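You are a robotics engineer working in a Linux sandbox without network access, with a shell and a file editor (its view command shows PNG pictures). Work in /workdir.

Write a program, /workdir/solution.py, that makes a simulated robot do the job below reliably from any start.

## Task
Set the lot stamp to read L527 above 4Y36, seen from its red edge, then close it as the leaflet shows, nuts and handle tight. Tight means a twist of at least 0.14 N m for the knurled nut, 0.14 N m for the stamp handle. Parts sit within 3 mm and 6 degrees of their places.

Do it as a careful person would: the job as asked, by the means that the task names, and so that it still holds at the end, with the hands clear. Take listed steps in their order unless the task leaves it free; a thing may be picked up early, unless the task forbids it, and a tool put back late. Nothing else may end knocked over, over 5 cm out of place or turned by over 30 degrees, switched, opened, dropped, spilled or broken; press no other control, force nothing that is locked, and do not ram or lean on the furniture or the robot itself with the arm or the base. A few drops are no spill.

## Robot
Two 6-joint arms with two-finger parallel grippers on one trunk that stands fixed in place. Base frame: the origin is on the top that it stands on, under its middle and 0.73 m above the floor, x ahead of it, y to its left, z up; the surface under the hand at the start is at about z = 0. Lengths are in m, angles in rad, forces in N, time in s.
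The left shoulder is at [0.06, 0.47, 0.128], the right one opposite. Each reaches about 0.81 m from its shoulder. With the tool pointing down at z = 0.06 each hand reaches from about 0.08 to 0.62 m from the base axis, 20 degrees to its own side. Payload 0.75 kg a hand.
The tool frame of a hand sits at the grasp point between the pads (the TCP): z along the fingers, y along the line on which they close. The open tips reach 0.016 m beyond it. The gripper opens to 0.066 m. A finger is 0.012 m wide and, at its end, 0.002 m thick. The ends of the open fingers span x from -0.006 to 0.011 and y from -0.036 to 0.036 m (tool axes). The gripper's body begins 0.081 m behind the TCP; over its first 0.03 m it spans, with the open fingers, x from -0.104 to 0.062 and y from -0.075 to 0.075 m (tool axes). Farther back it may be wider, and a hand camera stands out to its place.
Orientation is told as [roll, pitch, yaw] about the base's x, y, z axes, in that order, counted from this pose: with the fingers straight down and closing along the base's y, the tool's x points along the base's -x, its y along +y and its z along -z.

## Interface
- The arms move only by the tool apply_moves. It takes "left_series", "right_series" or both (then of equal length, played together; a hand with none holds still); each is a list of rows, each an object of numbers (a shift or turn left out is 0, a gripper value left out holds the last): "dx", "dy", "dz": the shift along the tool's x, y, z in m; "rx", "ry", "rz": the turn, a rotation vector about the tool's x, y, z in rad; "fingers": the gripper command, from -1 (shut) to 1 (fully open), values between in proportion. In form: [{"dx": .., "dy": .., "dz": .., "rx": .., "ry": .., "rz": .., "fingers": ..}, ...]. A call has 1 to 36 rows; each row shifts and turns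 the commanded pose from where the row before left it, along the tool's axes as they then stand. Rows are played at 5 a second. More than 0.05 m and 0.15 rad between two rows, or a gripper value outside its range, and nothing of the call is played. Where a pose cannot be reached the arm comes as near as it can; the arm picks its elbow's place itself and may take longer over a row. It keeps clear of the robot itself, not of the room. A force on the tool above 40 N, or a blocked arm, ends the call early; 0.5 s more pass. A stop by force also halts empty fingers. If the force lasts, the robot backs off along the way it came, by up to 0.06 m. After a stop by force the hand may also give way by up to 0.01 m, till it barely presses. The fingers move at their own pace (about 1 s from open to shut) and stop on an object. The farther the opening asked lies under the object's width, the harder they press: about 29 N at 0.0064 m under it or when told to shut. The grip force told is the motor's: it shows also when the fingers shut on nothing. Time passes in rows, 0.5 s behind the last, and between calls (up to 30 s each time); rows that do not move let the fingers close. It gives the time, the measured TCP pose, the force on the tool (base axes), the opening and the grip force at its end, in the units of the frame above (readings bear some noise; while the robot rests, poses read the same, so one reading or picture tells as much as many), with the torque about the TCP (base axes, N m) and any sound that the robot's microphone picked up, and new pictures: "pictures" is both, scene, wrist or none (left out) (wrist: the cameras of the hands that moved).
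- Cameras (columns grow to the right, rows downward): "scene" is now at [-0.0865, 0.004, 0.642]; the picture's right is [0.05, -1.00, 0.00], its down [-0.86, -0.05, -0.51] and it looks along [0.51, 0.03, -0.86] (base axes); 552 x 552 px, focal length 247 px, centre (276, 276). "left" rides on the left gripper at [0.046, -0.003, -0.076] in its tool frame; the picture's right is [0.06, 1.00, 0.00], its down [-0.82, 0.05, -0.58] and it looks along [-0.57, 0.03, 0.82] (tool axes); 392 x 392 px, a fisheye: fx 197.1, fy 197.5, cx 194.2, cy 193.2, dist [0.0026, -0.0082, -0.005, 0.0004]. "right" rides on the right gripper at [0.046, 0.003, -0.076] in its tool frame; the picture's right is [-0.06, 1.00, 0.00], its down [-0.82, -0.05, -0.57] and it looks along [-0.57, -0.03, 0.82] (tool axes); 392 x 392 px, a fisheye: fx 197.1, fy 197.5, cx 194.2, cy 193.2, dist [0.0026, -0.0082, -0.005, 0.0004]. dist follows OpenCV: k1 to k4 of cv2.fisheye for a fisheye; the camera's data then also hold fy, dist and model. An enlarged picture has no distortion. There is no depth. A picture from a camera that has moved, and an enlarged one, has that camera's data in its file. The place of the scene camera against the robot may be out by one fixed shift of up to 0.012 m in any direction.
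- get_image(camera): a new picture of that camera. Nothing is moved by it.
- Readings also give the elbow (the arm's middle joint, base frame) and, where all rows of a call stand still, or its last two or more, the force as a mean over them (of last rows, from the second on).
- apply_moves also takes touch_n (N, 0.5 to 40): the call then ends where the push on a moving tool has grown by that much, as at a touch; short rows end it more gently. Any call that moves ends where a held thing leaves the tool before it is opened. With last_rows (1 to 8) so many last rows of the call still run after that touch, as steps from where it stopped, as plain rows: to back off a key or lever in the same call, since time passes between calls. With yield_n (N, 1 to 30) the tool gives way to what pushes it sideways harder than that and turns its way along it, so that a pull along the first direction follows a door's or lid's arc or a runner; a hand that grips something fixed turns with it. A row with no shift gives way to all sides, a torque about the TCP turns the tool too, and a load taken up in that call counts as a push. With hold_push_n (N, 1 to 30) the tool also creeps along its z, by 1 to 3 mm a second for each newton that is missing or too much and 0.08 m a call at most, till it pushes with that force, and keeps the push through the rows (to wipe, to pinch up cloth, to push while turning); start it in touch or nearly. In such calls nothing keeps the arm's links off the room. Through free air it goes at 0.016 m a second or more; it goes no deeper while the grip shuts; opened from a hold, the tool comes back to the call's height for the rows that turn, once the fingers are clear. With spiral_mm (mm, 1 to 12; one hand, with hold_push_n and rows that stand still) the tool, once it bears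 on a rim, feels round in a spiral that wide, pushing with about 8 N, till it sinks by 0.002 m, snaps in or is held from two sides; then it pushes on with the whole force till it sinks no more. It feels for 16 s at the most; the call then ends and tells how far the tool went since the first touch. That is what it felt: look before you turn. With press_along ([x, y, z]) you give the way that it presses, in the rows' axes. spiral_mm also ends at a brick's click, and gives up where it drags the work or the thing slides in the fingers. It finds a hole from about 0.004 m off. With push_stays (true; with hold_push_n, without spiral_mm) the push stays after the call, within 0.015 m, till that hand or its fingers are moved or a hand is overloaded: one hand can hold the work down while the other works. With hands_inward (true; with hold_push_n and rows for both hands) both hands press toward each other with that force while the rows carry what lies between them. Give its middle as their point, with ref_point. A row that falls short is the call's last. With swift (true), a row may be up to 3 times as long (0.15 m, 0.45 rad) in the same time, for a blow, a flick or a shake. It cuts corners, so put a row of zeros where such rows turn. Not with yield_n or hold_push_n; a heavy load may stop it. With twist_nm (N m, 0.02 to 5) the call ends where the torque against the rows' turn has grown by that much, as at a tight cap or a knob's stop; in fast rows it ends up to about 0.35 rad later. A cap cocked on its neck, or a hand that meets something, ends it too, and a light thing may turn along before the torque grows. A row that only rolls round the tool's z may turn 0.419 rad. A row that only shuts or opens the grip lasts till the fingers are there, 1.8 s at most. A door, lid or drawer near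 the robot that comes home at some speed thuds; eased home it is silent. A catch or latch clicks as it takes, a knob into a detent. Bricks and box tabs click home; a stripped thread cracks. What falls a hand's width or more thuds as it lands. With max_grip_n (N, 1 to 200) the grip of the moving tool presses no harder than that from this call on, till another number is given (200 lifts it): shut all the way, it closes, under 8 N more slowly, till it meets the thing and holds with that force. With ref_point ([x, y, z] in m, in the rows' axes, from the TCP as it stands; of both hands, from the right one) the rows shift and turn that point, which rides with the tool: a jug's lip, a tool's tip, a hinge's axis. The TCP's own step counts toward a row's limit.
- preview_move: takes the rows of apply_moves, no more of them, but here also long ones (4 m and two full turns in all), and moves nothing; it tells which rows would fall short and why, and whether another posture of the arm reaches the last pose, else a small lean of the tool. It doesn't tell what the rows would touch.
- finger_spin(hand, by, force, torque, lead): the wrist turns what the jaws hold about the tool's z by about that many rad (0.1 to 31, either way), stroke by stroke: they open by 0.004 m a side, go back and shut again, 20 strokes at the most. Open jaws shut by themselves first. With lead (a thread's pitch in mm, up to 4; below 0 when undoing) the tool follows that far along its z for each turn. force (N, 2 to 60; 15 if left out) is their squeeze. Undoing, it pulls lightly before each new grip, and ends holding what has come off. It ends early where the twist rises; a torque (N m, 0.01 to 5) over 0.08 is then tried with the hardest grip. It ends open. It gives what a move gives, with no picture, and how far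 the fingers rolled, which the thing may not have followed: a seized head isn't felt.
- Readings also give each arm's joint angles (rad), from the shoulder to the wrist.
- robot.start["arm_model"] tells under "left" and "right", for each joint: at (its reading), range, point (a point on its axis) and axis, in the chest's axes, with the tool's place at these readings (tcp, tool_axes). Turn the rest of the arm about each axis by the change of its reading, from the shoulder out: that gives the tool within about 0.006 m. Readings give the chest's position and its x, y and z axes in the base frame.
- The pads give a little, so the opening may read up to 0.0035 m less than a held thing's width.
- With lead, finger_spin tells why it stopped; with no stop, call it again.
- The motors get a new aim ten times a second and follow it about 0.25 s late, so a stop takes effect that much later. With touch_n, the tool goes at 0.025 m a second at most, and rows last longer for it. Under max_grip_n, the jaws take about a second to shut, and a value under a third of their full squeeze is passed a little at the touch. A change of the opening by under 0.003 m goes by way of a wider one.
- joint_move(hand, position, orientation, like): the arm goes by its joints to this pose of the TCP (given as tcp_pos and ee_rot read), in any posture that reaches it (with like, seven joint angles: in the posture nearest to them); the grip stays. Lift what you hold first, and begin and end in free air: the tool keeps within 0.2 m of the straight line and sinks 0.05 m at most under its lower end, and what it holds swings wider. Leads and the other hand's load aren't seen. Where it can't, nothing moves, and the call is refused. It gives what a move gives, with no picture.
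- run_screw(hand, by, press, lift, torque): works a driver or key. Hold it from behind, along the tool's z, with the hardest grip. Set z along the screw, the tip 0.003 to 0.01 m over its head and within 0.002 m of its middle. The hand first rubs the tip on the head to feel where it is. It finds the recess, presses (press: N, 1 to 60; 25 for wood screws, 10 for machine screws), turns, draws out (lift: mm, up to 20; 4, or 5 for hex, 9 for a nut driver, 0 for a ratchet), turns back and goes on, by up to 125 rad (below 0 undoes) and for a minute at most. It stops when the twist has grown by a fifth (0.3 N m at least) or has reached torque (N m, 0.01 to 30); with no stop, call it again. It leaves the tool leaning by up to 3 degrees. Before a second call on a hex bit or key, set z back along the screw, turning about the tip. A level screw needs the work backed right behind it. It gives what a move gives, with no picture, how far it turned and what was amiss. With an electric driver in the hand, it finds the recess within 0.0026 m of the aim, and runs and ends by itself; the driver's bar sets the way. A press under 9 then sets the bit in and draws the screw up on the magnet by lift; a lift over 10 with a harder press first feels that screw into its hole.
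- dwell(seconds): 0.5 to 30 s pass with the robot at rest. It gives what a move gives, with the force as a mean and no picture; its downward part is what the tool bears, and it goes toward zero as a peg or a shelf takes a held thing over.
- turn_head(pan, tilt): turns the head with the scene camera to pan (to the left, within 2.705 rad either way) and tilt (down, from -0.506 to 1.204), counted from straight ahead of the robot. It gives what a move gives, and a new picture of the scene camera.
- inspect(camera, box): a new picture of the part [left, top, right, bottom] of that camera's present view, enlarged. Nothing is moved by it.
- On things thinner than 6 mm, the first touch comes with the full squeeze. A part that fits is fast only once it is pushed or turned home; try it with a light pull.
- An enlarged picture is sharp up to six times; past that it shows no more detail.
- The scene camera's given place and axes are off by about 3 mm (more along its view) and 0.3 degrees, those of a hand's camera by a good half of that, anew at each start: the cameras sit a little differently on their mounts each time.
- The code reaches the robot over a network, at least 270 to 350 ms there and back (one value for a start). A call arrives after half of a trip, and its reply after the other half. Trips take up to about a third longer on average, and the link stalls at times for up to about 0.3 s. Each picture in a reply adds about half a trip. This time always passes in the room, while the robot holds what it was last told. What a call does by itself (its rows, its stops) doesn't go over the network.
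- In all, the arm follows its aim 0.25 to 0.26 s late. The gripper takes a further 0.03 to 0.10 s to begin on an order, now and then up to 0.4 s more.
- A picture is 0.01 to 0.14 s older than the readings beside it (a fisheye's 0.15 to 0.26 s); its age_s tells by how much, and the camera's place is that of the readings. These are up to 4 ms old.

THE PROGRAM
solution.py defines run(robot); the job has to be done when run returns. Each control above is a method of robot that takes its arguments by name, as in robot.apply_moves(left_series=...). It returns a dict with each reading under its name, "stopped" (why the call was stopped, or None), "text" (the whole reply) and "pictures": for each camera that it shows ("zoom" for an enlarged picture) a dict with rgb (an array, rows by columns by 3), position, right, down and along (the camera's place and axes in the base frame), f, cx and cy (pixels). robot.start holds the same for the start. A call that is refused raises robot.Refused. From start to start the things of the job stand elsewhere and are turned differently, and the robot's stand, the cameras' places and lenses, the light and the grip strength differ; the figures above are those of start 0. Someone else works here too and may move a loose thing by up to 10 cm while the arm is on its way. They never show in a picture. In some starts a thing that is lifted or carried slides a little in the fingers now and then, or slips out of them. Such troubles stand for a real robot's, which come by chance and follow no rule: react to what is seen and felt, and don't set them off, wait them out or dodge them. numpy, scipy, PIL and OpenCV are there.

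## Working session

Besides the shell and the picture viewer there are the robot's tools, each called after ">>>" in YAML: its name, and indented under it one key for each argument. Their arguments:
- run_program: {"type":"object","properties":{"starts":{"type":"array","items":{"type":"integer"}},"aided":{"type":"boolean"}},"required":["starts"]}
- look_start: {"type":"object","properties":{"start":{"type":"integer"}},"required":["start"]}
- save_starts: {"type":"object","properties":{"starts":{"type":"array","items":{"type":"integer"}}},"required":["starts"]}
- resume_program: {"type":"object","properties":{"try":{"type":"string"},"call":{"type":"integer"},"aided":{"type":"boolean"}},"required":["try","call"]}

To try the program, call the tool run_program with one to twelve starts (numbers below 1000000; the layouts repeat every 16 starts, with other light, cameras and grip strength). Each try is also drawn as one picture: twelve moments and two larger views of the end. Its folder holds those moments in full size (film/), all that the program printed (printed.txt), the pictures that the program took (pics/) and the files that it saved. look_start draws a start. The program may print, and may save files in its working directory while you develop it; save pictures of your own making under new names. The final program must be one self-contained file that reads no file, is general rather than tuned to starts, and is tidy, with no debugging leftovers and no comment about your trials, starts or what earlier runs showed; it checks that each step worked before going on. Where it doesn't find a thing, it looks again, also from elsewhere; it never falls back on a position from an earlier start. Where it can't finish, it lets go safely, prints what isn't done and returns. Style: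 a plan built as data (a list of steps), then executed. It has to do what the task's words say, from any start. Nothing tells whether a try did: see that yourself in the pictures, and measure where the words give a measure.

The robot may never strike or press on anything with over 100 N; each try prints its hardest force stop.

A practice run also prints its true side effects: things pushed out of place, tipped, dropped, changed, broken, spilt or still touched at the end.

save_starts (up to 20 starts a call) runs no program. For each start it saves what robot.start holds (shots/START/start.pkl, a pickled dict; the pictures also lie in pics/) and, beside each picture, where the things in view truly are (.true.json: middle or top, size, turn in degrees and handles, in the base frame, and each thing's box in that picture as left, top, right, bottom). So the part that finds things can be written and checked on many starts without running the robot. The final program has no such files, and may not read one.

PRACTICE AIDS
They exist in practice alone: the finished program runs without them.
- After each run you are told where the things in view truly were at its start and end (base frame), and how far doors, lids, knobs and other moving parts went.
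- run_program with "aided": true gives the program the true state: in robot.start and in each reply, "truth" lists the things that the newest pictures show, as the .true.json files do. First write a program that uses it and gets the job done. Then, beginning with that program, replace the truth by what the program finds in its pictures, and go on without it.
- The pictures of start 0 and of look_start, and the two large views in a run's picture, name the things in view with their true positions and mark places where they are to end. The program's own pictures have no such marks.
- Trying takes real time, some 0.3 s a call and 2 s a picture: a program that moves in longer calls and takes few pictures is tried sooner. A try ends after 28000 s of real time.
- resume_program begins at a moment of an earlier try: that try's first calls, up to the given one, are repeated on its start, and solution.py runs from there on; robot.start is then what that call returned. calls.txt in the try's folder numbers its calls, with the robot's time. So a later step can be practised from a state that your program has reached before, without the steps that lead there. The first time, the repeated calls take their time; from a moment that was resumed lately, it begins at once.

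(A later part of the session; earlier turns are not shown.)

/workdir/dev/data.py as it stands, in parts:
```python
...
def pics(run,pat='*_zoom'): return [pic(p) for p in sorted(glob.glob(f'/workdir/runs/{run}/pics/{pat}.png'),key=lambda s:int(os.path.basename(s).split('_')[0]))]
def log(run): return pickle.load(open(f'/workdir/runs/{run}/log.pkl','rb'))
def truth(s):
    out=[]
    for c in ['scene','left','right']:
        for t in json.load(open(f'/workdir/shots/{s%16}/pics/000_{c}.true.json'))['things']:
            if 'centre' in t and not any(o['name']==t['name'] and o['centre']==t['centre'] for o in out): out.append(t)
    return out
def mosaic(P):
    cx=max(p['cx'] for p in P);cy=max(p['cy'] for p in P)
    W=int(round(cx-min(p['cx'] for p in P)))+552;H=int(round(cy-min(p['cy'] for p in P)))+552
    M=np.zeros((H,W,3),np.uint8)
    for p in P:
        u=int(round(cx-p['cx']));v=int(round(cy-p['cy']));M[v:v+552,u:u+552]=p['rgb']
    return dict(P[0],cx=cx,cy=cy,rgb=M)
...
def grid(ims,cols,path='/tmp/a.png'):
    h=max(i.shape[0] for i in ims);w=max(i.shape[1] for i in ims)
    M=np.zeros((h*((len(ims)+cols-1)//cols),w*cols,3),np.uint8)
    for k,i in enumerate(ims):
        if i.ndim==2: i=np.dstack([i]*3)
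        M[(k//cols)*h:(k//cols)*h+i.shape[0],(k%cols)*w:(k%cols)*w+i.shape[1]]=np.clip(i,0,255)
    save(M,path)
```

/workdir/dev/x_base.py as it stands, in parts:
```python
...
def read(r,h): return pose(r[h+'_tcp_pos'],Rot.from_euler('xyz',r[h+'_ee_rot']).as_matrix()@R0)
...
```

>>> run_program:
  starts: [12,14,30]
  aided: true

```text
start 12: the program ran to its end; ended at 199 s after 136 calls; force stops 0; side effects: none; picture: runs/006_start12/film.png
truly, at the start (base frame, m): stamp frame middle [0.231, 0.021, 0.024], turned -154.0 degrees; two type middle [0.371, 0.264, 0.022], turned -35.0 degrees; three type middle [0.333, 0.124, 0.014], turned -10.0 degrees; four type middle [0.426, -0.02, 0.014], turned 85.0 degrees; five type middle [0.143, 0.166, 0.014], turned 40.0 degrees; six type middle [0.569, 0.303, 0.014], turned -137.0 degrees; seven type middle [0.366, 0.346, 0.022], turned 44.0 degrees; letter l type middle [0.405, 0.054, 0.014], turned -84.0 degrees; letter y type middle [0.457, 0.319, 0.022], turned 149.0 degrees; stamp back plate middle [0.259, -0.208, 0.022], turned -98.0 degrees; knurled nut middle [0.181, -0.326, 0.015], turned 97.0 degrees; knurled nut middle [0.523, -0.324, 0.007], turned 149.0 degrees; stamp handle middle [0.404, -0.309, 0.037], turned 108.0 degrees; nine type middle [0.324, 0.229, 0.022], turned -92.0 degrees; eight type middle [0.326, 0.289, 0.022], turned -92.0 degrees; lot stamp parts board middle [0.327, 0.319, 0.007], turned -92.0 degrees
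truly, at the end (base frame, m): stamp frame middle [0.231, 0.021, 0.024], turned -154.0 degrees; two type middle [0.371, 0.264, 0.022], turned -35.0 degrees; three type middle [0.333, 0.124, 0.014], turned -10.0 degrees; four type middle [0.426, -0.02, 0.014], turned 85.0 degrees; five type middle [0.143, 0.166, 0.014], turned 40.0 degrees; six type middle [0.569, 0.303, 0.014], turned -137.0 degrees; seven type middle [0.366, 0.346, 0.022], turned 44.0 degrees; letter l type middle [0.405, 0.054, 0.014], turned -84.0 degrees; letter y type middle [0.457, 0.319, 0.022], turned 149.0 degrees; stamp back plate middle [0.259, -0.208, 0.022], turned -98.0 degrees; knurled nut middle [0.181, -0.326, 0.015], turned 97.0 degrees; knurled nut middle [0.523, -0.324, 0.007], turned 149.0 degrees; stamp handle middle [0.404, -0.309, 0.037], turned 108.0 degrees; letter m type middle [0.244, 0.352, 0.022], turned -92.0 degrees; lot stamp parts board middle [0.322, -0.374, 0.004], turned -95.0 degrees; lot stamp parts board middle [0.327, 0.319, 0.007], turned -92.0 degrees

start 14: the program ran to its end; ended at 203 s after 136 calls; force stops 0; side effects: none; picture: runs/006_start14/film.png
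truly, at the start (base frame, m): stamp frame middle [0.241, 0.028, 0.024], turned 180.0 degrees; two type middle [0.503, 0.523, 0.014], turned -143.0 degrees; three type middle [0.481, 0.197, 0.022], turned 165.0 degrees; four type middle [0.26, 0.247, 0.022], turned 89.0 degrees; five type middle [0.338, 0.106, 0.014], turned 144.0 degrees; six type middle [0.378, 0.498, 0.014], turned 135.0 degrees; seven type middle [0.434, 0.332, 0.022], turned -12.0 degrees; letter l type middle [0.26, 0.354, 0.022], turned 57.0 degrees; letter y type middle [0.238, 0.143, 0.014], turned 6.0 degrees; stamp back plate middle [0.209, -0.142, 0.022], turned 93.0 degrees; knurled nut middle [0.455, -0.274, 0.015], turned 37.0 degrees; knurled nut middle [0.418, -0.056, 0.007], turned 17.0 degrees; stamp handle middle [0.393, -0.224, 0.037], turned 164.0 degrees; nine type middle [0.383, 0.235, 0.022], turned -90.0 degrees; eight type middle [0.383, 0.295, 0.022], turned -90.0 degrees; letter m type middle [0.298, 0.355, 0.022], turned -90.0 degrees
truly, at the end (base frame, m): stamp frame middle [0.241, 0.028, 0.024], turned 180.0 degrees; two type middle [0.503, 0.523, 0.014], turned -143.0 degrees; three type middle [0.481, 0.197, 0.022], turned 165.0 degrees; four type middle [0.26, 0.247, 0.022], turned 89.0 degrees; five type middle [0.338, 0.106, 0.014], turned 144.0 degrees; six type middle [0.378, 0.498, 0.014], turned 135.0 degrees; seven type middle [0.434, 0.332, 0.022], turned -12.0 degrees; letter l type middle [0.26, 0.354, 0.022], turned 57.0 degrees; letter y type middle [0.238, 0.143, 0.014], turned 6.0 degrees; stamp back plate middle [0.209, -0.142, 0.022], turned 93.0 degrees; knurled nut middle [0.455, -0.274, 0.015], turned 37.0 degrees; knurled nut middle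 [0.418, -0.056, 0.007], turned 17.0 degrees; stamp handle middle [0.393, -0.224, 0.037], turned 164.0 degrees; blue jersey middle [0.142, -0.79, 0.022], its own corners (two of the hem, then the upper outer ends) [[0.192, -0.767, 0.003], [0.138, -0.796, 0.002], [0.109, -0.728, 0.001], [0.185, -0.905, 0.002]], the middle of its top edge [0.096, -0.825, 0.002], 22% lying open; letter m type middle [0.298, 0.355, 0.022], turned -90.0 degrees; lot stamp parts board middle [0.383, 0.325, 0.007], turned -90.0 degrees

start 30: the program ran to its end; ended at 195 s after 136 calls; force stops 0; side effects: none; picture: runs/006_start30/film.png
truly, at the start (base frame, m): stamp frame middle [0.241, 0.028, 0.024], turned 180.0 degrees; two type middle [0.503, 0.523, 0.014], turned -143.0 degrees; three type middle [0.481, 0.197, 0.022], turned 165.0 degrees; four type middle [0.26, 0.247, 0.022], turned 89.0 degrees; five type middle [0.338, 0.106, 0.014], turned 144.0 degrees; six type middle [0.378, 0.498, 0.014], turned 135.0 degrees; seven type middle [0.434, 0.332, 0.022], turned -12.0 degrees; letter l type middle [0.26, 0.354, 0.022], turned 57.0 degrees; letter y type middle [0.238, 0.143, 0.014], turned 6.0 degrees; stamp back plate middle [0.209, -0.142, 0.022], turned 93.0 degrees; knurled nut middle [0.455, -0.274, 0.015], turned 37.0 degrees; knurled nut middle [0.418, -0.056, 0.007], turned 17.0 degrees; stamp handle middle [0.393, -0.224, 0.037], turned 164.0 degrees; nine type middle [0.383, 0.235, 0.022], turned -90.0 degrees; eight type middle [0.383, 0.295, 0.022], turned -90.0 degrees; letter m type middle [0.298, 0.355, 0.022], turned -90.0 degrees
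truly, at the end (base frame, m): stamp frame middle [0.241, 0.028, 0.024], turned 180.0 degrees; two type middle [0.503, 0.523, 0.014], turned -143.0 degrees; three type middle [0.481, 0.197, 0.022], turned 165.0 degrees; four type middle [0.26, 0.247, 0.022], turned 89.0 degrees; five type middle [0.338, 0.106, 0.014], turned 144.0 degrees; six type middle [0.378, 0.498, 0.014], turned 135.0 degrees; seven type middle [0.434, 0.332, 0.022], turned -12.0 degrees; letter l type middle [0.26, 0.354, 0.022], turned 57.0 degrees; letter y type middle [0.238, 0.143, 0.014], turned 6.0 degrees; stamp back plate middle [0.209, -0.142, 0.022], turned 93.0 degrees; knurled nut middle [0.455, -0.274, 0.015], turned 37.0 degrees; knurled nut middle [0.418, -0.056, 0.007], turned 17.0 degrees; stamp handle middle [0.393, -0.224, 0.037], turned 164.0 degrees; letter m type middle [0.298, 0.355, 0.022], turned -90.0 degrees; blue jersey middle [0.142, -0.79, 0.022], its own corners (two of the hem, then the upper outer ends) [[0.192, -0.767, 0.003], [0.138, -0.796, 0.002], [0.109, -0.728, 0.001], [0.185, -0.905, 0.002]], the middle of its top edge [0.096, -0.825, 0.002], 22% lying open; lot stamp parts board middle [0.383, 0.325, 0.007], turned -90.0 degrees
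```

```bash
cd /workdir/dev; cat > t1.py <<'E'
from data import *
def rect(p,c,yaw,z,w,h,res):
    xs=(np.arange(w)-w/2)*res;ys=-(np.arange(h)-h/2)*res
    X,Y=np.meshgrid(xs,ys);cs,sn=np.cos(yaw),np.sin(yaw)
    P=np.stack([c[0]+cs*X-sn*Y,c[1]+sn*X+cs*Y,0*X+z],-1)-p['position']
    zz=P@p['along']
    return cv2.remap(p['rgb'],(p['cx']-.5+p['f']*(P@p['right'])/zz).astype('f4'),(p['cy']-.5+p['f']*(P@p['down'])/zz).astype('f4'),cv2.INTER_CUBIC)
if __name__=='__main__':
  m=mosaic(pics('005_start1'))
  T={t['name']:t for t in truth(1)}
  ims=[]
  for n,z in (('stamp frame',0.009),('stamp back plate',0.012)):
    t=T[n];a=rect(m,t['centre'],np.radians(t['yaw']),z,900,600,0.0002)
    for k in range(0,900,50): a[:8,k]=255
    for k in range(0,600,50): a[k,:8]=255
    ims.append(a)
  def crop(t,h):
    d=np.array(t['centre'])-m['position'];u=int(m['cx']+m['f']*(d@m['right'])/(d@m['along']));v=int(m['cy']+m['f']*(d@m['down'])/(d@m['along']))
    return cv2.resize(m['rgb'][v-h:v+h,u-h:u+h],(450,450),interpolation=cv2.INTER_CUBIC)
  ims.append(np.hstack([crop(T['three type'],60),crop(T['knurled nut'],40)]))
  m=mosaic(pics('005_start11'));T={t['name']:t for t in truth(11)}
  ims.append(np.hstack([crop(T['stamp handle'],60),crop(T['letter y type'],40)]))
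  grid(ims,2)
E
python3 t1.py
```

```text
(no output)
```

View /tmp/a.png

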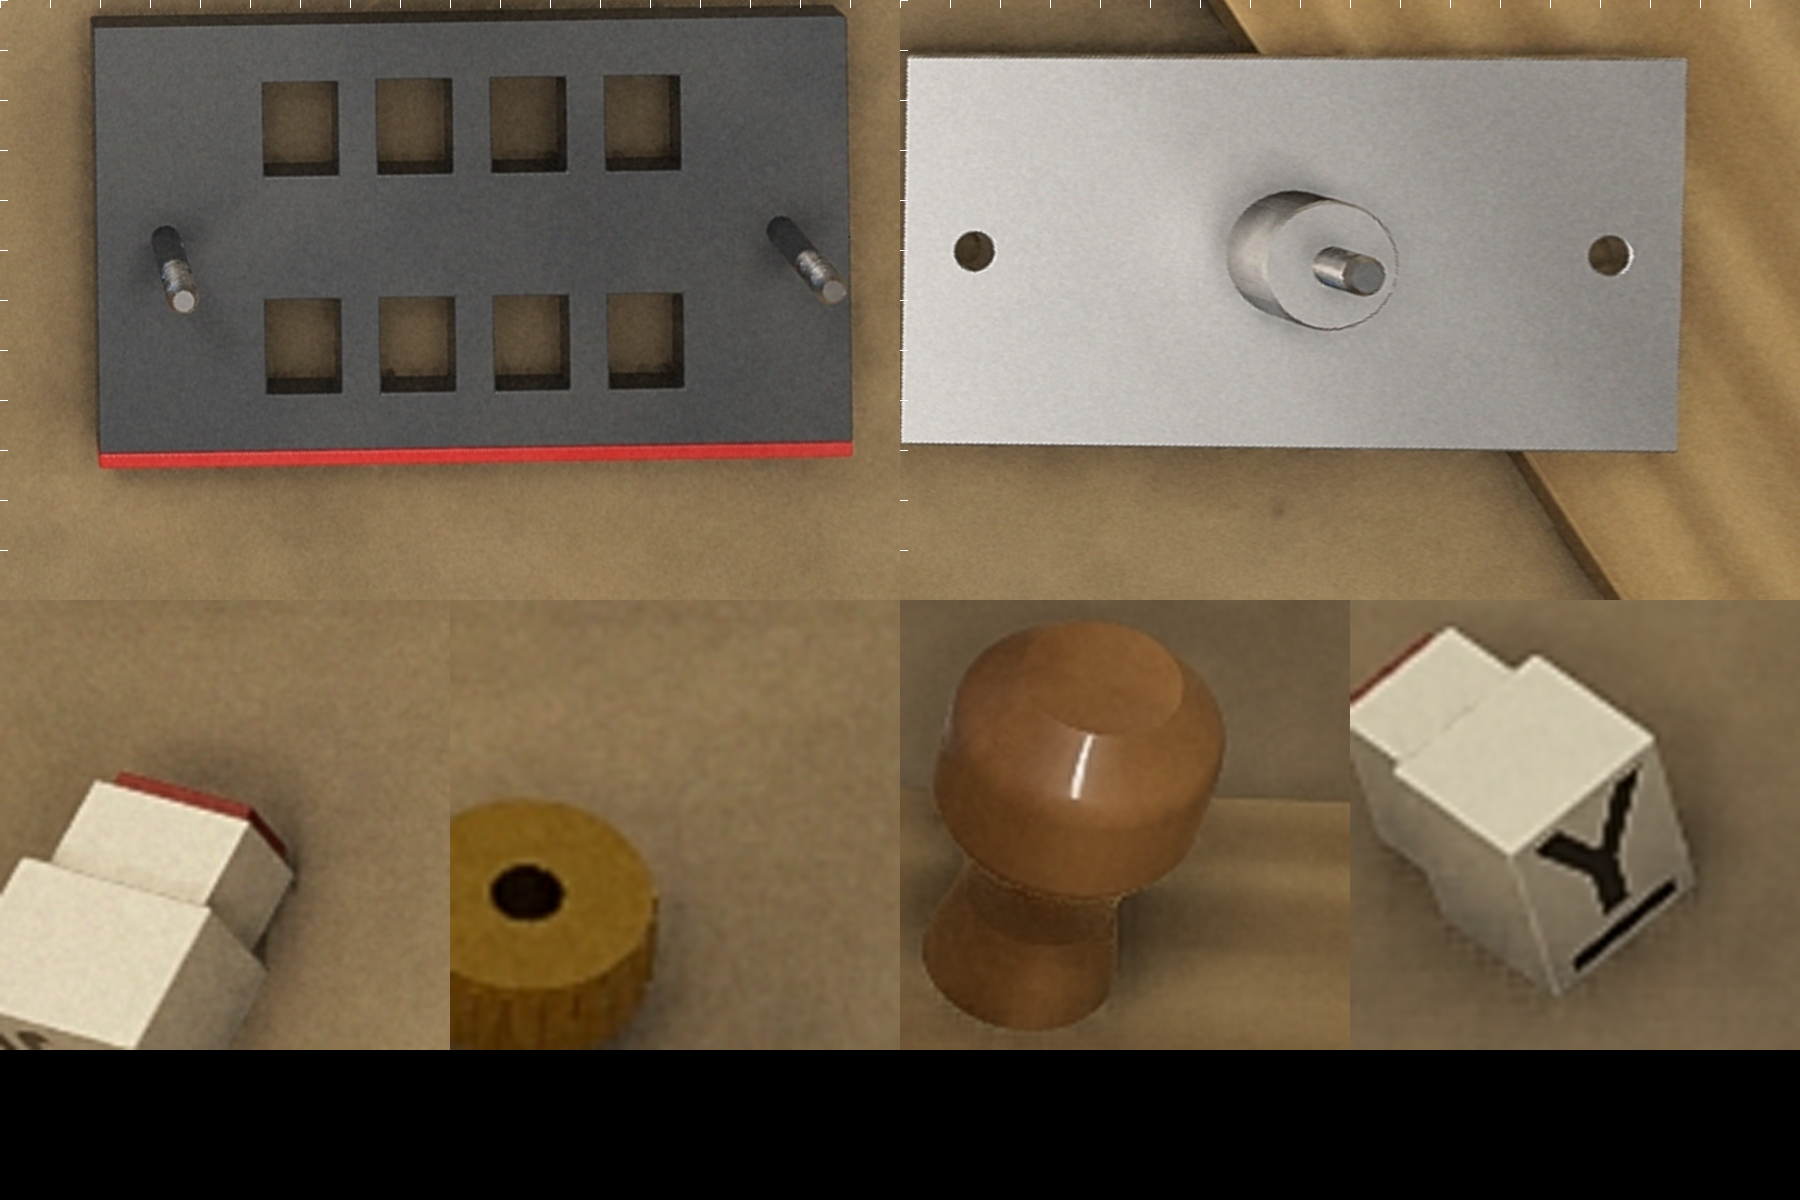

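```bash
mkdir -p /workdir/src && cd /workdir/src && cat > a_geom.py <<'E'
import itertools

import cv2
import numpy as np
from scipy import ndimage
from scipy.spatial import cKDTree
from scipy.spatial.transform import Rotation

MM = 0.001
DEG = np.pi / 180
X, Y, Z = np.eye(3)


# ---------------------------------------------------------------- poses

def pose(position=(0, 0, 0), axes=None):
    T = np.eye(4)
    T[:3, 3] = position
    if axes is not None:
        T[:3, :3] = axes
    return T


def rot(vector):
    return cv2.Rodrigues(np.asarray(vector, float))[0]


def rotvec(axes):
    return Rotation.from_matrix(axes[:3, :3]).as_rotvec()


def inv(T):
    return pose(-T[:3, :3].T @ T[:3, 3], T[:3, :3].T)


def carry(T, points):
    return np.asarray(points) @ T[:3, :3].T + T[:3, 3]


def norm(vector):
    return np.linalg.norm(vector, axis=-1)


def unit(vector):
    return vector / np.maximum(norm(vector), 1e-12)[..., None]


def wrap(angle):
    return (angle + np.pi) % (2 * np.pi) - np.pi


def nudged(T, change):
    """T shifted and turned about its own origin by a six-vector in the outer axes."""
    return pose(T[:3, 3] + change[:3], rot(change[3:]) @ T[:3, :3])


def gap(T, start):
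    """The six-vector that nudges start into T."""
    return np.r_[T[:3, 3] - start[:3, 3], rotvec(T[:3, :3] @ start[:3, :3].T)]


def raised(T, height):
    return pose(height * Z) @ T


def yaw_of(T):
    return np.arctan2(T[1, 0], T[0, 0])


def flat(position, yaw):
    return pose(position, rot(yaw * Z))


def angle_between(a, b):
    return np.arctan2(norm(np.cross(a, b)), a @ b)


def swing(a, b):
    """The shortest turn that takes direction a to direction b."""
    return rot(unit(np.cross(a, b)) * angle_between(a, b))
E
cat > b_shapes.py <<'E'


# ---------------------------------------------------------------- shapes of the parts

class Shape:
    """A rigid body of boxes, box-shaped cuts and turned profiles, given in millimetres."""

    RAY = np.r_[0.3, 0.7, 1.2, 2, 3, 4, np.arange(5.5, 30, 2), np.arange(31, 75, 4)] * MM

    def __init__(self, boxes=(), cuts=(), turned=(), bores=(), spacing=2.0):
        self.spacing = spacing * MM
        self.boxes = [np.array(b, float) * MM for b in boxes]
        self.cuts = [np.array(b, float) * MM for b in cuts]
        self.turned = [(np.array(at, float) * MM, np.array(rz, float) * MM) for at, rz in turned]
        edges = [edge for box in self.boxes + self.cuts for edge in self.box_edges(box)]
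        edges += [self.ring(at, r, z) for at, profile in self.turned for r, z in profile]
        edges += [self.ring(np.array(at) * MM, r * MM, z * MM) for at, r, z in bores]
        self.points, self.tangents = (np.concatenate(part) for part in zip(*edges))
        self.low, self.high = self.points.min(0), self.points.max(0)
        self.middle = (self.low + self.high) / 2
        self.corners = np.array(list(itertools.product(*zip(self.low, self.high))))

    def line(self, a, b):
        count = max(1, round(norm(b - a) / self.spacing))
        share = (np.arange(count)[:, None] + 0.5) / count
        return a + share * (b - a), np.tile(unit(b - a), (count, 1))

    def ring(self, at, radius, z):
        count = max(12, round(2 * np.pi * radius / self.spacing))
        angle = np.arange(count)[:, None] * 2 * np.pi / count
        return (np.r_[at, z] + radius * (np.cos(angle) * X + np.sin(angle) * Y),
                np.cos(angle) * Y - np.sin(angle) * X)

    def box_edges(self, box):
        corners = np.array(list(itertools.product(*box.T)))
        return [self.line(a, b) for a, b in itertools.combinations(corners, 2)
                if np.count_nonzero(a != b) == 1]

    def solid(self, points, margin=-0.02 * MM):
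        x, y, z = np.moveaxis(points, -1, 0)

        def within(box, extra):
            (x0, y0, z0), (x1, y1, z1) = box[0] - extra, box[1] + extra
            return (x > x0) & (x < x1) & (y > y0) & (y < y1) & (z > z0) & (z < z1)

        inside = np.zeros(x.shape, bool)
        for box in self.boxes:
            inside |= within(box, margin)
        for cut in self.cuts:
            inside &= ~within(cut, np.array([-margin, -margin, 1]))
        for at, profile in self.turned:
            radius = np.interp(z, profile[:, 1], profile[:, 0])
            inside |= ((np.hypot(x - at[0], y - at[1]) < radius + margin)
                       & (z > profile[0, 1] - margin) & (z < profile[-1, 1] + margin))
        return inside

    def hides(self, points, eye, margin=-0.02 * MM):
        rays = points[:, None] + self.RAY[:, None] * unit(eye - points)[:, None]
        near = np.all((rays > self.low - 3 * MM) & (rays < self.high + 3 * MM), axis=-1)
        near[near] = self.solid(rays[near], margin)
        return near.any(1)

    def outline(self, eye):
        """Points and tangents of the edges and rims that show from eye."""
        edges = [(self.points, self.tangents)]
        for at, profile in self.turned:
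            toward = eye[:2] - at
            for (r0, z0), (r1, z1) in zip(profile, profile[1:]):
                cosine = (r0 + (r1 - r0) / (z1 - z0) * (eye[2] - z0)) / max(norm(toward), 1e-9)
                for side in (-1, 1) if abs(cosine) < 1 else ():
                    angle = np.arctan2(toward[1], toward[0]) + side * np.arccos(cosine)
                    out = np.cos(angle) * X + np.sin(angle) * Y
                    edges.append(self.line(np.r_[at, z0] + r0 * out, np.r_[at, z1] + r1 * out))
        points, tangents = (np.concatenate(part) for part in zip(*edges))
        shown = ~self.hides(points, eye)
        return points[shown], tangents[shown]
E
cat > c_view.py <<'E'


# ---------------------------------------------------------------- fitting shapes to pictures

def camera_pose(picture):
    axes = np.stack([picture["right"], picture["down"], picture["along"]], axis=1)
    u, _, vt = np.linalg.svd(axes)
    return pose(picture["position"], u @ vt)


def sample(image, pixels):
    """Bilinear values of an image at an array of (column, row) pairs."""
    pixels = np.asarray(pixels, np.float32)
    table = pixels.reshape(-1, pixels.shape[-2], 2)
    values = np.concatenate([cv2.remap(image, table[i:i + 30000], None, cv2.INTER_LINEAR,
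                                       borderMode=cv2.BORDER_REPLICATE)
                             for i in range(0, len(table), 30000)])
    return values.reshape(pixels.shape[:-1] + image.shape[2:])


class View:
    """An undistorted picture with its camera's pose, and the pixels that can be trusted."""

    def __init__(self, picture, camera, blur=0.8):
        self.camera = camera
        self.rgb = picture["rgb"].astype(np.float32)
        self.f = picture["f"]
        self.centre = np.array([picture["cx"], picture["cy"]]) - 0.5
        self.blur = blur
        self.smooth = cv2.GaussianBlur(self.rgb, (0, 0), blur)
        self.clear = np.zeros(self.rgb.shape[:2], np.uint8)
        self.clear[3:-3, 3:-3] = 1

    @property
    def eye(self):
        return self.camera[:3, 3]

    def project(self, points):
        local = carry(inv(self.camera), points)
        return self.centre + self.f * local[..., :2] / np.maximum(local[..., 2:], 1e-3)

    def ground(self, pixel, z):
        """The point at height z that shows at a pixel."""
        ray = self.camera[:3, :3] @ np.r_[(pixel - self.centre) / self.f, 1]
        return self.eye + ray * (z - self.eye[2]) / min(ray[2], -1e-3)

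    def scale(self, point):
        """Pixels to the metre at a point."""
        return self.f / max(carry(inv(self.camera), point)[2], 0.01)

    def shows(self, pixels):
        height, width = self.clear.shape
        index = np.clip(np.rint(pixels), 0, [width - 1, height - 1]).astype(int)
        return self.clear[index[..., 1], index[..., 0]] > 0

    def colours(self, points):
        return sample(self.smooth, self.project(points))

    def outline(self, shape, T, others=()):
        """A shape's visible edge points in its own axes, with their pixels and edge normals."""
        points, tangents = shape.outline(carry(inv(T), self.eye))
        shown = self.shows(self.project(carry(T, points)))
        for other, where in others:
            back = inv(where)
            shown[shown] = ~other.hides(carry(back @ T, points[shown]), carry(back, self.eye), 0.8 * MM)
        points, tangents = points[shown], tangents[shown]
        pixels = self.project(carry(T, points))
        along = unit(self.project(carry(T, points + 0.1 * MM * tangents)) - pixels)
        return points, pixels, along[:, ::-1] * [-1, 1]

    def edges_across(self, pixels, normals, reach):
        """Offsets and strengths of the picture's edges along each normal."""
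        steps = np.arange(-np.ceil(reach) - 2, np.ceil(reach) + 3)
        line = pixels[:, None] + steps[:, None] * normals[:, None]
        aside = 1.5 * self.blur * normals[:, None, ::-1] * [-1, 1]
        profile = sum(sample(self.smooth, line + k * aside) for k in (-1, 0, 1)) / 3
        slope = norm(profile[:, 2:] - profile[:, :-2])
        before, here, after = slope[:, :-2], slope[:, 1:-1], slope[:, 2:]
        peak = (here > before) & (here >= after) & self.shows(line[:, 2:-2])
        offsets = steps[2:-2] + peak * 0.5 * (after - before) / np.maximum(2 * here - before - after, 1e-6)
        contrast = here * self.blur / (profile[:, 2:-2].mean(-1) + 30)
        return offsets, peak * np.clip((contrast - FAINT_EDGE) / CLEAR_EDGE, 0, 1)


FAINT_EDGE, CLEAR_EDGE = 0.03, 0.10


class Fit:
    """A shape's pose as fitted, what the picture alone tells of it, and how well it matched."""

    def __init__(self, T, information=None, match=0.0, count=0):
        self.pose, self.information, self.match, self.count = T, information, match, count


def uncrowded(pixels, normals, distance):
    """False for edge points with a second, parallel edge too near to be told apart."""
    pairs = cKDTree(pixels).query_pairs(3 * distance, output_type="ndarray")
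    a, b = pairs.T
    across = np.abs(np.sum((pixels[b] - pixels[a]) * normals[a], axis=1))
    parallel = np.abs(np.sum(normals[a] * normals[b], axis=1)) > 0.995
    alone = np.ones(len(pixels), bool)
    alone[pairs[parallel & (across > 0.25 * distance) & (across < distance)].ravel()] = False
    return alone


def refine(view, shape, start, spread, others=(), reach=4.0, prior=None):
    """Pull a shape onto the picture's edges; spread says how far it may be from the prior pose."""
    T, prior = start, start if prior is None else prior
    stiffness = np.diag(np.asarray(spread, float) ** -2.0) if np.ndim(spread) == 1 else np.linalg.inv(spread)
    fine = 0.7 * view.blur
    for width in np.geomspace(max(reach / 2, fine), fine, 4).tolist() + [fine]:
        points, pixels, normals = view.outline(shape, T, others)
        if len(points) < 12:
            return Fit(T)
        offsets, strength = view.edges_across(pixels, normals, 2.5 * width)
        trust = np.where(uncrowded(pixels, normals, 3.5 * view.blur), 1, 0.15)
        rows = np.arange(len(points))
        for _ in range(4):
            world = carry(T, points)
            now = view.project(world)
            misses = offsets - np.sum((now - pixels) * normals, axis=1)[:, None]
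            weights = strength / (1 + (misses / (1.5 * width)) ** 2) ** 2
            best = weights.argmax(1)
            miss, weight = misses[rows, best], weights[rows, best]
            pull = np.stack([np.sum((view.project(world + 1e-5 * axis) - now) * normals, axis=1)
                             for axis in (X, Y, Z)], axis=1) / 1e-5
            jacobian = np.hstack([pull, np.cross(world - T[:3, 3], pull)])
            weighted = jacobian.T * (trust * weight / (2 * width) ** 2)
            information = weighted @ jacobian
            T = nudged(T, np.linalg.solve(information + stiffness, weighted @ miss - stiffness @ gap(T, prior)))
    return Fit(T, information, np.average(weight, weights=trust), len(points))


def sweep(view, shape, poses, reach, others=(), keep=1):
    """The best matches of a shape's outline, each pose being slid up to reach across the picture."""
    middle = carry(poses[0], shape.middle)
    scale = view.scale(middle)
    shrink = min(1.0, 1 / (scale * 0.45 * shape.spacing))
    slide = int(np.ceil(reach * scale * shrink))
    outlines = [view.outline(shape, T, others)[1:] for T in poses]
    if min(len(pixels) for pixels, _ in outlines) < 12:
        return []
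    everything = np.concatenate([pixels for pixels, _ in outlines])
    corner = everything.min(0) - (slide + 2) / shrink
    width, height = (np.ptp(everything, axis=0) * shrink + 2 * slide + 6).astype(int)
    grid = corner + np.stack(np.meshgrid(np.arange(width), np.arange(height)), axis=-1) / shrink
    patch = sum(sample(view.smooth, grid + np.array(o) / shrink) for o in itertools.product((-0.3, 0.3), repeat=2))
    patch = np.log(patch / 4 + 30)
    slopes = np.stack([cv2.Sobel(patch, -1, 1, 0), cv2.Sobel(patch, -1, 0, 1)], axis=-1) / 4
    power = np.sqrt(np.sum(slopes ** 2, axis=(-1, -2))) + 1e-6
    shown = view.shows(grid)
    maps = []
    for angle in np.arange(12) * np.pi / 12:
        agree = (norm(slopes @ np.float32([np.cos(angle), np.sin(angle)])) / power) ** 8
        maps.append(cv2.GaussianBlur(np.where(shown, agree * power ** 2 / (power ** 2 + 0.15 ** 2), np.float32(0.2)), (0, 0), 0.6))
    windows = np.lib.stride_tricks.sliding_window_view(np.stack(maps), (2 * slide + 1,) * 2, axis=(1, 2))
    found = []
    for T, (pixels, normals) in zip(poses, outlines):
        column, row = (np.rint((pixels - corner) * shrink).astype(int) - slide).T
        way = np.rint(np.arctan2(normals[:, 1], normals[:, 0]) * 12 / np.pi).astype(int) % 12
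        score = windows[way, row, column].mean(0)
        middle = carry(T, shape.middle)
        for v, u in np.argwhere((score == ndimage.maximum_filter(score, 7)) & (score > 0.85 * score.max())):
            there = view.ground(view.project(middle) + (np.array([u, v]) - slide) / shrink, middle[2])
            found.append((score[v, u], pose(there - middle) @ T))
    return sorted(found, key=lambda entry: -entry[0])[:keep]
E
cd ../dev; cat > lib.py <<'E'
import glob as _g
from data import *
for _f in sorted(_g.glob('/workdir/src/*.py')):
    exec(compile(open(_f).read(),_f,'exec'))
np.set_printoptions(precision=2,suppress=True,linewidth=200)
def draw(view,items,k=2,crop=None):
    im=cv2.resize(view.rgb,None,fx=k,fy=k,interpolation=cv2.INTER_CUBIC).clip(0,255).astype(np.uint8) if crop is None else None
    o=np.zeros(2)
    if crop is not None:
        c,h=crop;o=np.rint(view.project(c)).astype(int)-h
        im=cv2.resize(cv2.getRectSubPix(view.rgb,(2*h,2*h),(float(o[0]+h-.5),float(o[1]+h-.5))),None,fx=k,fy=k,interpolation=cv2.INTER_CUBIC).clip(0,255).astype(np.uint8)
    for n,it in enumerate(items):
        col=[(0,255,0),(255,0,255),(0,255,255),(255,255,0)][n%4]
        for p in view.outline(*it)[1]:
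            q=(p-o+.5)*k-.5
            cv2.circle(im,(int(q[0]*16),int(q[1]*16)),10,col,-1,cv2.LINE_AA,4)
    return im
def show6(v): return '[%6.2f %6.2f %6.2f | %5.2f %5.2f %5.2f]'%(*(v[:3]/MM),*(v[3:]/DEG))
def label(im,t):
    im=np.ascontiguousarray(im);cv2.putText(im,t,(3,14),0,.45,(255,255,0),1,cv2.LINE_AA);return im
E
cat > t2.py <<'E'
from lib import *
import time,sys
def frame_shape(h=9,pw=15.3,pl=19.3,W=43,pitch=23,row=22,sx=62,red=3):
    return Shape(boxes=[[(-76,-W,0),(76,W,h)],[(-76,-W-red,0),(76,-W,h)]],
      cuts=[[(x-pw/2,y-pl/2,0),(x+pw/2,y+pl/2,h)] for y in (row,-row) for x in pitch*(np.arange(4)-1.5)],
      turned=[((s*sx,0),[(3,h),(3,45.5)]) for s in(-1,1)],spacing=3)
if __name__=='__main__':
  FR=frame_shape()
  for s in (12,14,30):
    P=pics('006_start%d'%s);t=truth(s)[0]
    T0=flat([*t['centre'][:2],0],t['yaw']*DEG)@pose([0,.0015,0])
    ims=[];out=[];t0=time.time()
    for i,p in enumerate(P):
        v=View(p,camera_pose(p),0.8 if i==0 else 1.0)
        c=sweep(v,FR,[T0@flat([0,0,0],a*DEG) for a in range(-9,10,3)],0.03,keep=3)
        f=max((refine(v,FR,T,[.02]*3+[.1]*3,reach=8) for _,T in c),key=lambda f:f.match)
        f=refine(v,FR,f.pose,[.02]*3+[.1]*3,reach=3)
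        out.append(f.pose)
        if i<8 or f.match<.5:print(s,i,'%.2f %.2f'%(c[0][0],f.match),f.count,show6(gap(f.pose,T0)),show6(np.sqrt(np.diag(np.linalg.inv(f.information)))),p['f'])
        if i in(0,1,5,31,50,55): ims.append(draw(v,[(FR,f.pose)],k=1.6 if i else 1.13))
    print(time.time()-t0)
    pickle.dump(out,open(f'/tmp/fits{s}.pkl','wb'))
  grid(ims,3)
E
python3 t2.py
```

```text
12 0 0.62 0.74 719 [ -3.48  -7.09   0.45 | -0.29  0.11  0.26] [  0.27   0.04   0.54 |  0.13  0.16  0.04] 1641.5
12 1 0.41 0.56 677 [ -1.47  -3.40   9.73 | -1.71  2.03  1.91] [  0.07   0.16   0.27 |  0.27  0.22  0.11] 328.6
12 2 0.52 0.69 631 [  1.22  -3.25  11.50 | -1.36  1.96  2.32] [  0.05   0.10   0.16 |  0.17  0.15  0.07] 374.5
12 3 0.45 0.74 680 [  0.57  -3.16  11.79 | -1.10  2.32  2.16] [  0.07   0.07   0.19 |  0.23  0.20  0.07] 227.2
12 4 0.44 0.72 676 [ -3.09  -0.30   7.44 | -0.82  2.11  1.94] [  0.07   0.07   0.19 |  0.24  0.22  0.08] 228.0
12 5 0.42 0.78 661 [ -0.64  -3.84  12.28 | -1.14  2.26  1.70] [  0.10   0.07   0.22 |  0.22  0.23  0.09] 257.7
12 6 0.42 0.69 614 [ -1.65  -1.95   8.78 | -0.65  2.34  1.83] [  0.07   0.06   0.18 |  0.20  0.22  0.08] 168.7
12 7 0.43 0.65 634 [ -3.66  -2.17   8.84 | -1.02  2.05  1.25] [  0.09   0.07   0.25 |  0.28  0.29  0.07] 264.4
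12 55 0.36 0.40 676 [  7.59  -9.48   1.89 | -1.46  2.34 -5.16] [  0.07   0.13   0.21 |  0.23  0.16  0.11] 310.5
21.301804780960083
14 0 0.63 0.76 697 [ -9.34   0.99   1.23 |  0.01 -0.07 -0.46] [  0.28   0.05   0.56 |  0.18  0.14  0.04] 1389.0
14 1 0.44 0.57 689 [ -3.44   1.25   9.59 | -0.62  0.93 -3.28] [  0.07   0.13   0.24 |  0.21  0.23  0.10] 328.6
14 2 0.50 0.62 647 [ -2.93   0.93   8.11 | -0.88 -0.70 -3.27] [  0.05   0.09   0.17 |  0.18  0.16  0.07] 374.5
14 3 0.48 0.73 682 [ -1.04   0.52   7.70 | -0.83 -0.88 -3.19] [  0.08   0.06   0.20 |  0.25  0.22  0.07] 227.2
14 4 0.47 0.68 644 [ -0.07  -0.96   7.70 |  0.42 -0.57 -3.54] [  0.08   0.09   0.22 |  0.28  0.24  0.09] 228.0
14 5 0.50 0.71 680 [  0.51  -2.00   7.87 | -1.27 -0.19 -2.87] [  0.09   0.07   0.23 |  0.26  0.24  0.08] 257.7
14 6 0.43 0.68 628 [ -3.54   0.32   8.93 |  0.03  0.66 -3.36] [  0.07   0.06   0.17 |  0.18  0.21  0.08] 168.7
14 7 0.46 0.73 652 [ -0.44   0.74   9.00 | -0.34  0.65 -3.26] [  0.08   0.06   0.23 |  0.27  0.26  0.07] 264.4
20.86478614807129
30 0 0.63 0.74 690 [ -1.63   1.84   3.94 | -0.13 -0.15 -0.59] [  0.33   0.06   0.63 |  0.20  0.17  0.05] 1253.9
30 1 0.51 0.57 690 [ -3.24  -1.37   4.06 | -0.76  0.59 -3.53] [  0.07   0.13   0.23 |  0.21  0.23  0.11] 328.6
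30 2 0.58 0.60 628 [  0.23  -0.04   3.12 | -0.63 -0.88 -3.45] [  0.05   0.10   0.18 |  0.18  0.17  0.08] 374.5
30 3 0.57 0.74 682 [  1.35   3.08   2.29 | -0.30 -0.83 -3.39] [  0.08   0.06   0.21 |  0.25  0.24  0.07] 227.2
30 4 0.53 0.72 633 [  2.25   3.64   4.00 |  0.77 -0.41 -3.62] [  0.09   0.10   0.24 |  0.30  0.25  0.10] 228.0
30 5 0.59 0.74 680 [  1.09   1.24   2.54 | -0.97 -0.06 -3.14] [  0.09   0.07   0.25 |  0.28  0.25  0.08] 257.7
30 6 0.51 0.68 642 [  0.16   2.80   4.67 |  0.37  0.58 -3.51] [  0.07   0.06   0.18 |  0.20  0.21  0.08] 168.7
30 7 0.54 0.70 650 [  1.94  -1.32   3.69 | -0.19  0.07 -3.51] [  0.09   0.07   0.25 |  0.28  0.29  0.07] 264.4
25.870322942733765
```

View /tmp/a.png

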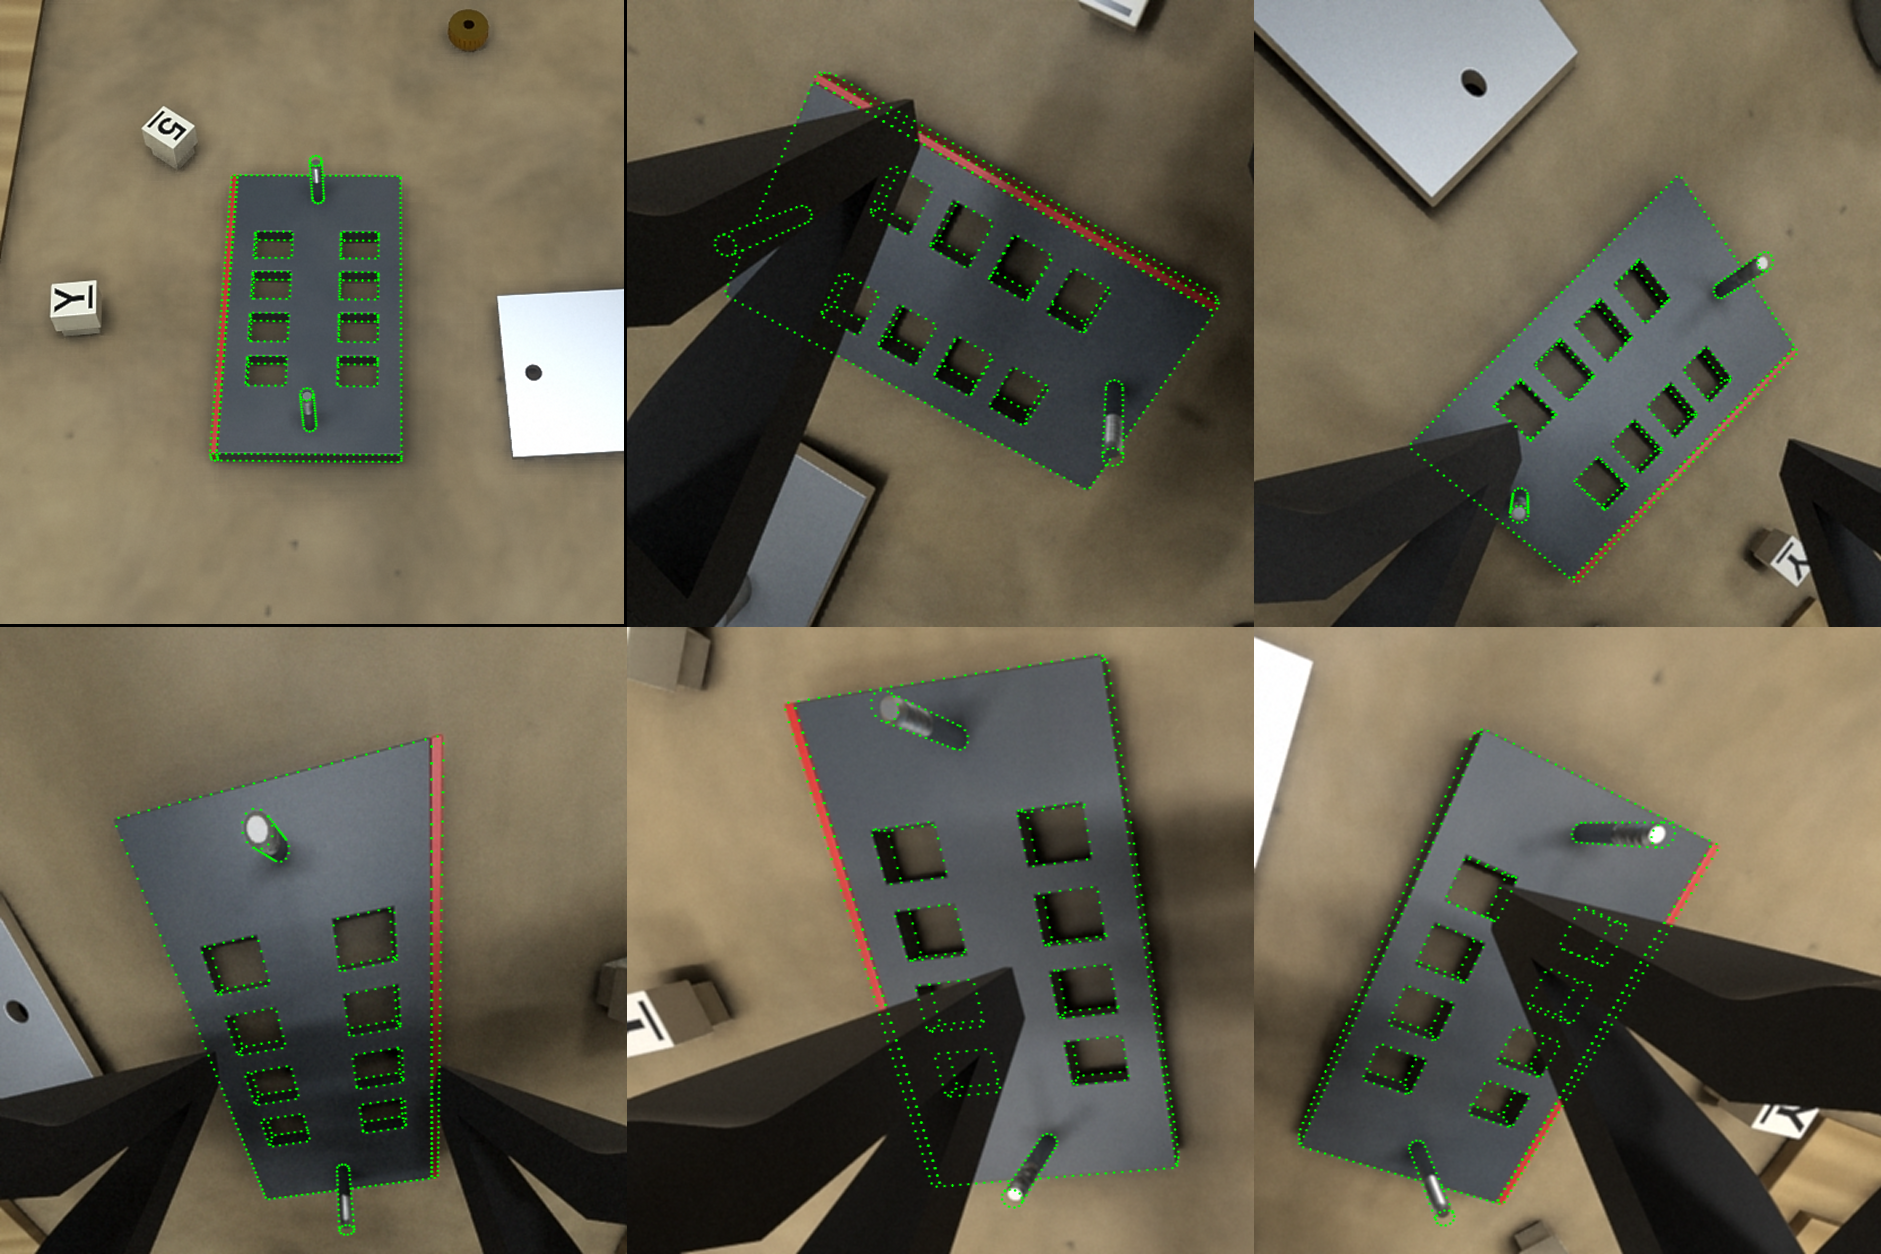

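```bash
cd /workdir/dev; cat > shapeopt.py <<'E'
from lib import *
def shapeopt(make,par,views,poses,spread,iters=4,fixed=(),others=None,w0=1.5):
    """joint GN over shape parameters with poses marginalised"""
    names=[k for k in par if k not in fixed]
    for it in range(iters):
        S=make(**par);H=np.eye(len(names))*0.5;g=np.zeros(len(names));ms=[]
        Sd=[make(**dict(par,**{k:par[k]+0.01})) for k in names]
        for i,v in enumerate(views):
            o=others[i] if others else ()
            sp=spread[i] if np.ndim(spread)==2 else spread
            f=refine(v,S,poses[i],sp,reach=3,others=o);T=f.pose;ms.append(f.match)
            if it==iters-1 or min(sp[3:5])>.02: poses[i]=T
            pts,px,nr=v.outline(S,T,o)
            if len(pts)<12: continue
            w=v.blur*(w0 if it<iters-2 else .8)
            off,st=v.edges_across(px,nr,3*w);W=st/(1+(off/(1.5*w))**2)**2;b=W.argmax(1);r=np.arange(len(b));miss=off[r,b];W=W[r,b]*np.where(uncrowded(px,nr,3.5*v.blur),1,.1)/v.blur**2
            J=[np.sum((v.project(carry(nudged(T,1e-5*e),pts))-px)*nr,1)/1e-5 for e in np.eye(6)]
            K=[]
            for S2 in Sd:
                p2=S2.outline(carry(inv(T),v.eye))[0];d,j=cKDTree(p2).query(pts)
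                K.append(np.where(d<5e-5,np.sum((v.project(carry(T,p2[j]))-px)*nr,1)/0.01,0))
            J=np.array(J).T;K=np.array(K).T
            A=J.T*W@J+np.diag(np.array(sp)**-2.);B=J.T*W@K
            H+=K.T*W@K-B.T@np.linalg.solve(A,B);g+=K.T*W@miss
        d=np.linalg.solve(H,g)*1.3
        for k,x in zip(names,d): par[k]+=float(np.clip(x,-1,1))
        if it in(0,iters-2,iters-1): print('%.3f'%np.mean(ms),{k:round(v,2) for k,v in par.items()})
    print('sd',dict(zip(names,np.round(np.sqrt(np.diag(np.linalg.inv(H))),2).tolist())))
    return par
E
cat > t3.py <<'E'
from shapeopt import *
def frame_shape(h,pw,pl,W,pitch,row,sx,red,hr,top,r,rt):
    return Shape(boxes=[[(-76,-W,0),(76,W,h)],[(-76,-W-red,0),(76,-W,hr)]],
      cuts=[[(x-pw/2,y-pl/2,0),(x+pw/2,y+pl/2,h)] for y in (row,-row) for x in pitch*(np.arange(4)-1.5)],
      turned=[((s*sx,0),[(r,h),(r,top-1),(rt,top)]) for s in(-1,1)],spacing=3)
V=[];T=[]
for s in (12,14,30):
    P=pics('006_start%d'%s);F=pickle.load(open(f'/tmp/fits{s}.pkl','rb'))
    for i in list(range(0,31,3))+[33,38,48,52,58]:
        V.append(View(P[i],camera_pose(P[i]),0.8));T.append(F[i])
par=shapeopt(frame_shape,dict(h=9,pw=15.3,pl=19.3,W=43,pitch=23,row=22,sx=62,red=3,hr=9,top=44,r=3,rt=2.3),V,T,[.02]*3+[.1]*3,iters=7)
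S=frame_shape(**par)
grid([draw(V[i],[(S,T[i])],k=4,crop=(carry(T[i],[sg*.062,0,.03]),55)) for i in (34,38,43,45) for sg in(-1,1)],4)
E
python3 t3.py
```

```text
0.661 {'h': 8.54, 'pw': 15.29, 'pl': 19.34, 'W': 43.07, 'pitch': 23.0, 'row': 21.94, 'sx': 62.08, 'red': 2.69, 'hr': 9.01, 'top': 43.0, 'r': 2.92, 'rt': 1.97}
0.688 {'h': 8.82, 'pw': 15.32, 'pl': 19.38, 'W': 43.16, 'pitch': 23.03, 'row': 22.0, 'sx': 62.14, 'red': 2.76, 'hr': 8.88, 'top': 42.91, 'r': 2.96, 'rt': 1.99}
0.687 {'h': 8.84, 'pw': 15.33, 'pl': 19.38, 'W': 43.17, 'pitch': 23.04, 'row': 22.0, 'sx': 62.16, 'red': 2.76, 'hr': 8.92, 'top': 42.94, 'r': 2.96, 'rt': 2.0}
sd {'h': 0.04, 'pw': 0.01, 'pl': 0.02, 'W': 0.01, 'pitch': 0.01, 'row': 0.01, 'sx': 0.02, 'red': 0.01, 'hr': 0.06, 'top': 0.07, 'r': 0.01, 'rt': 0.02}
```

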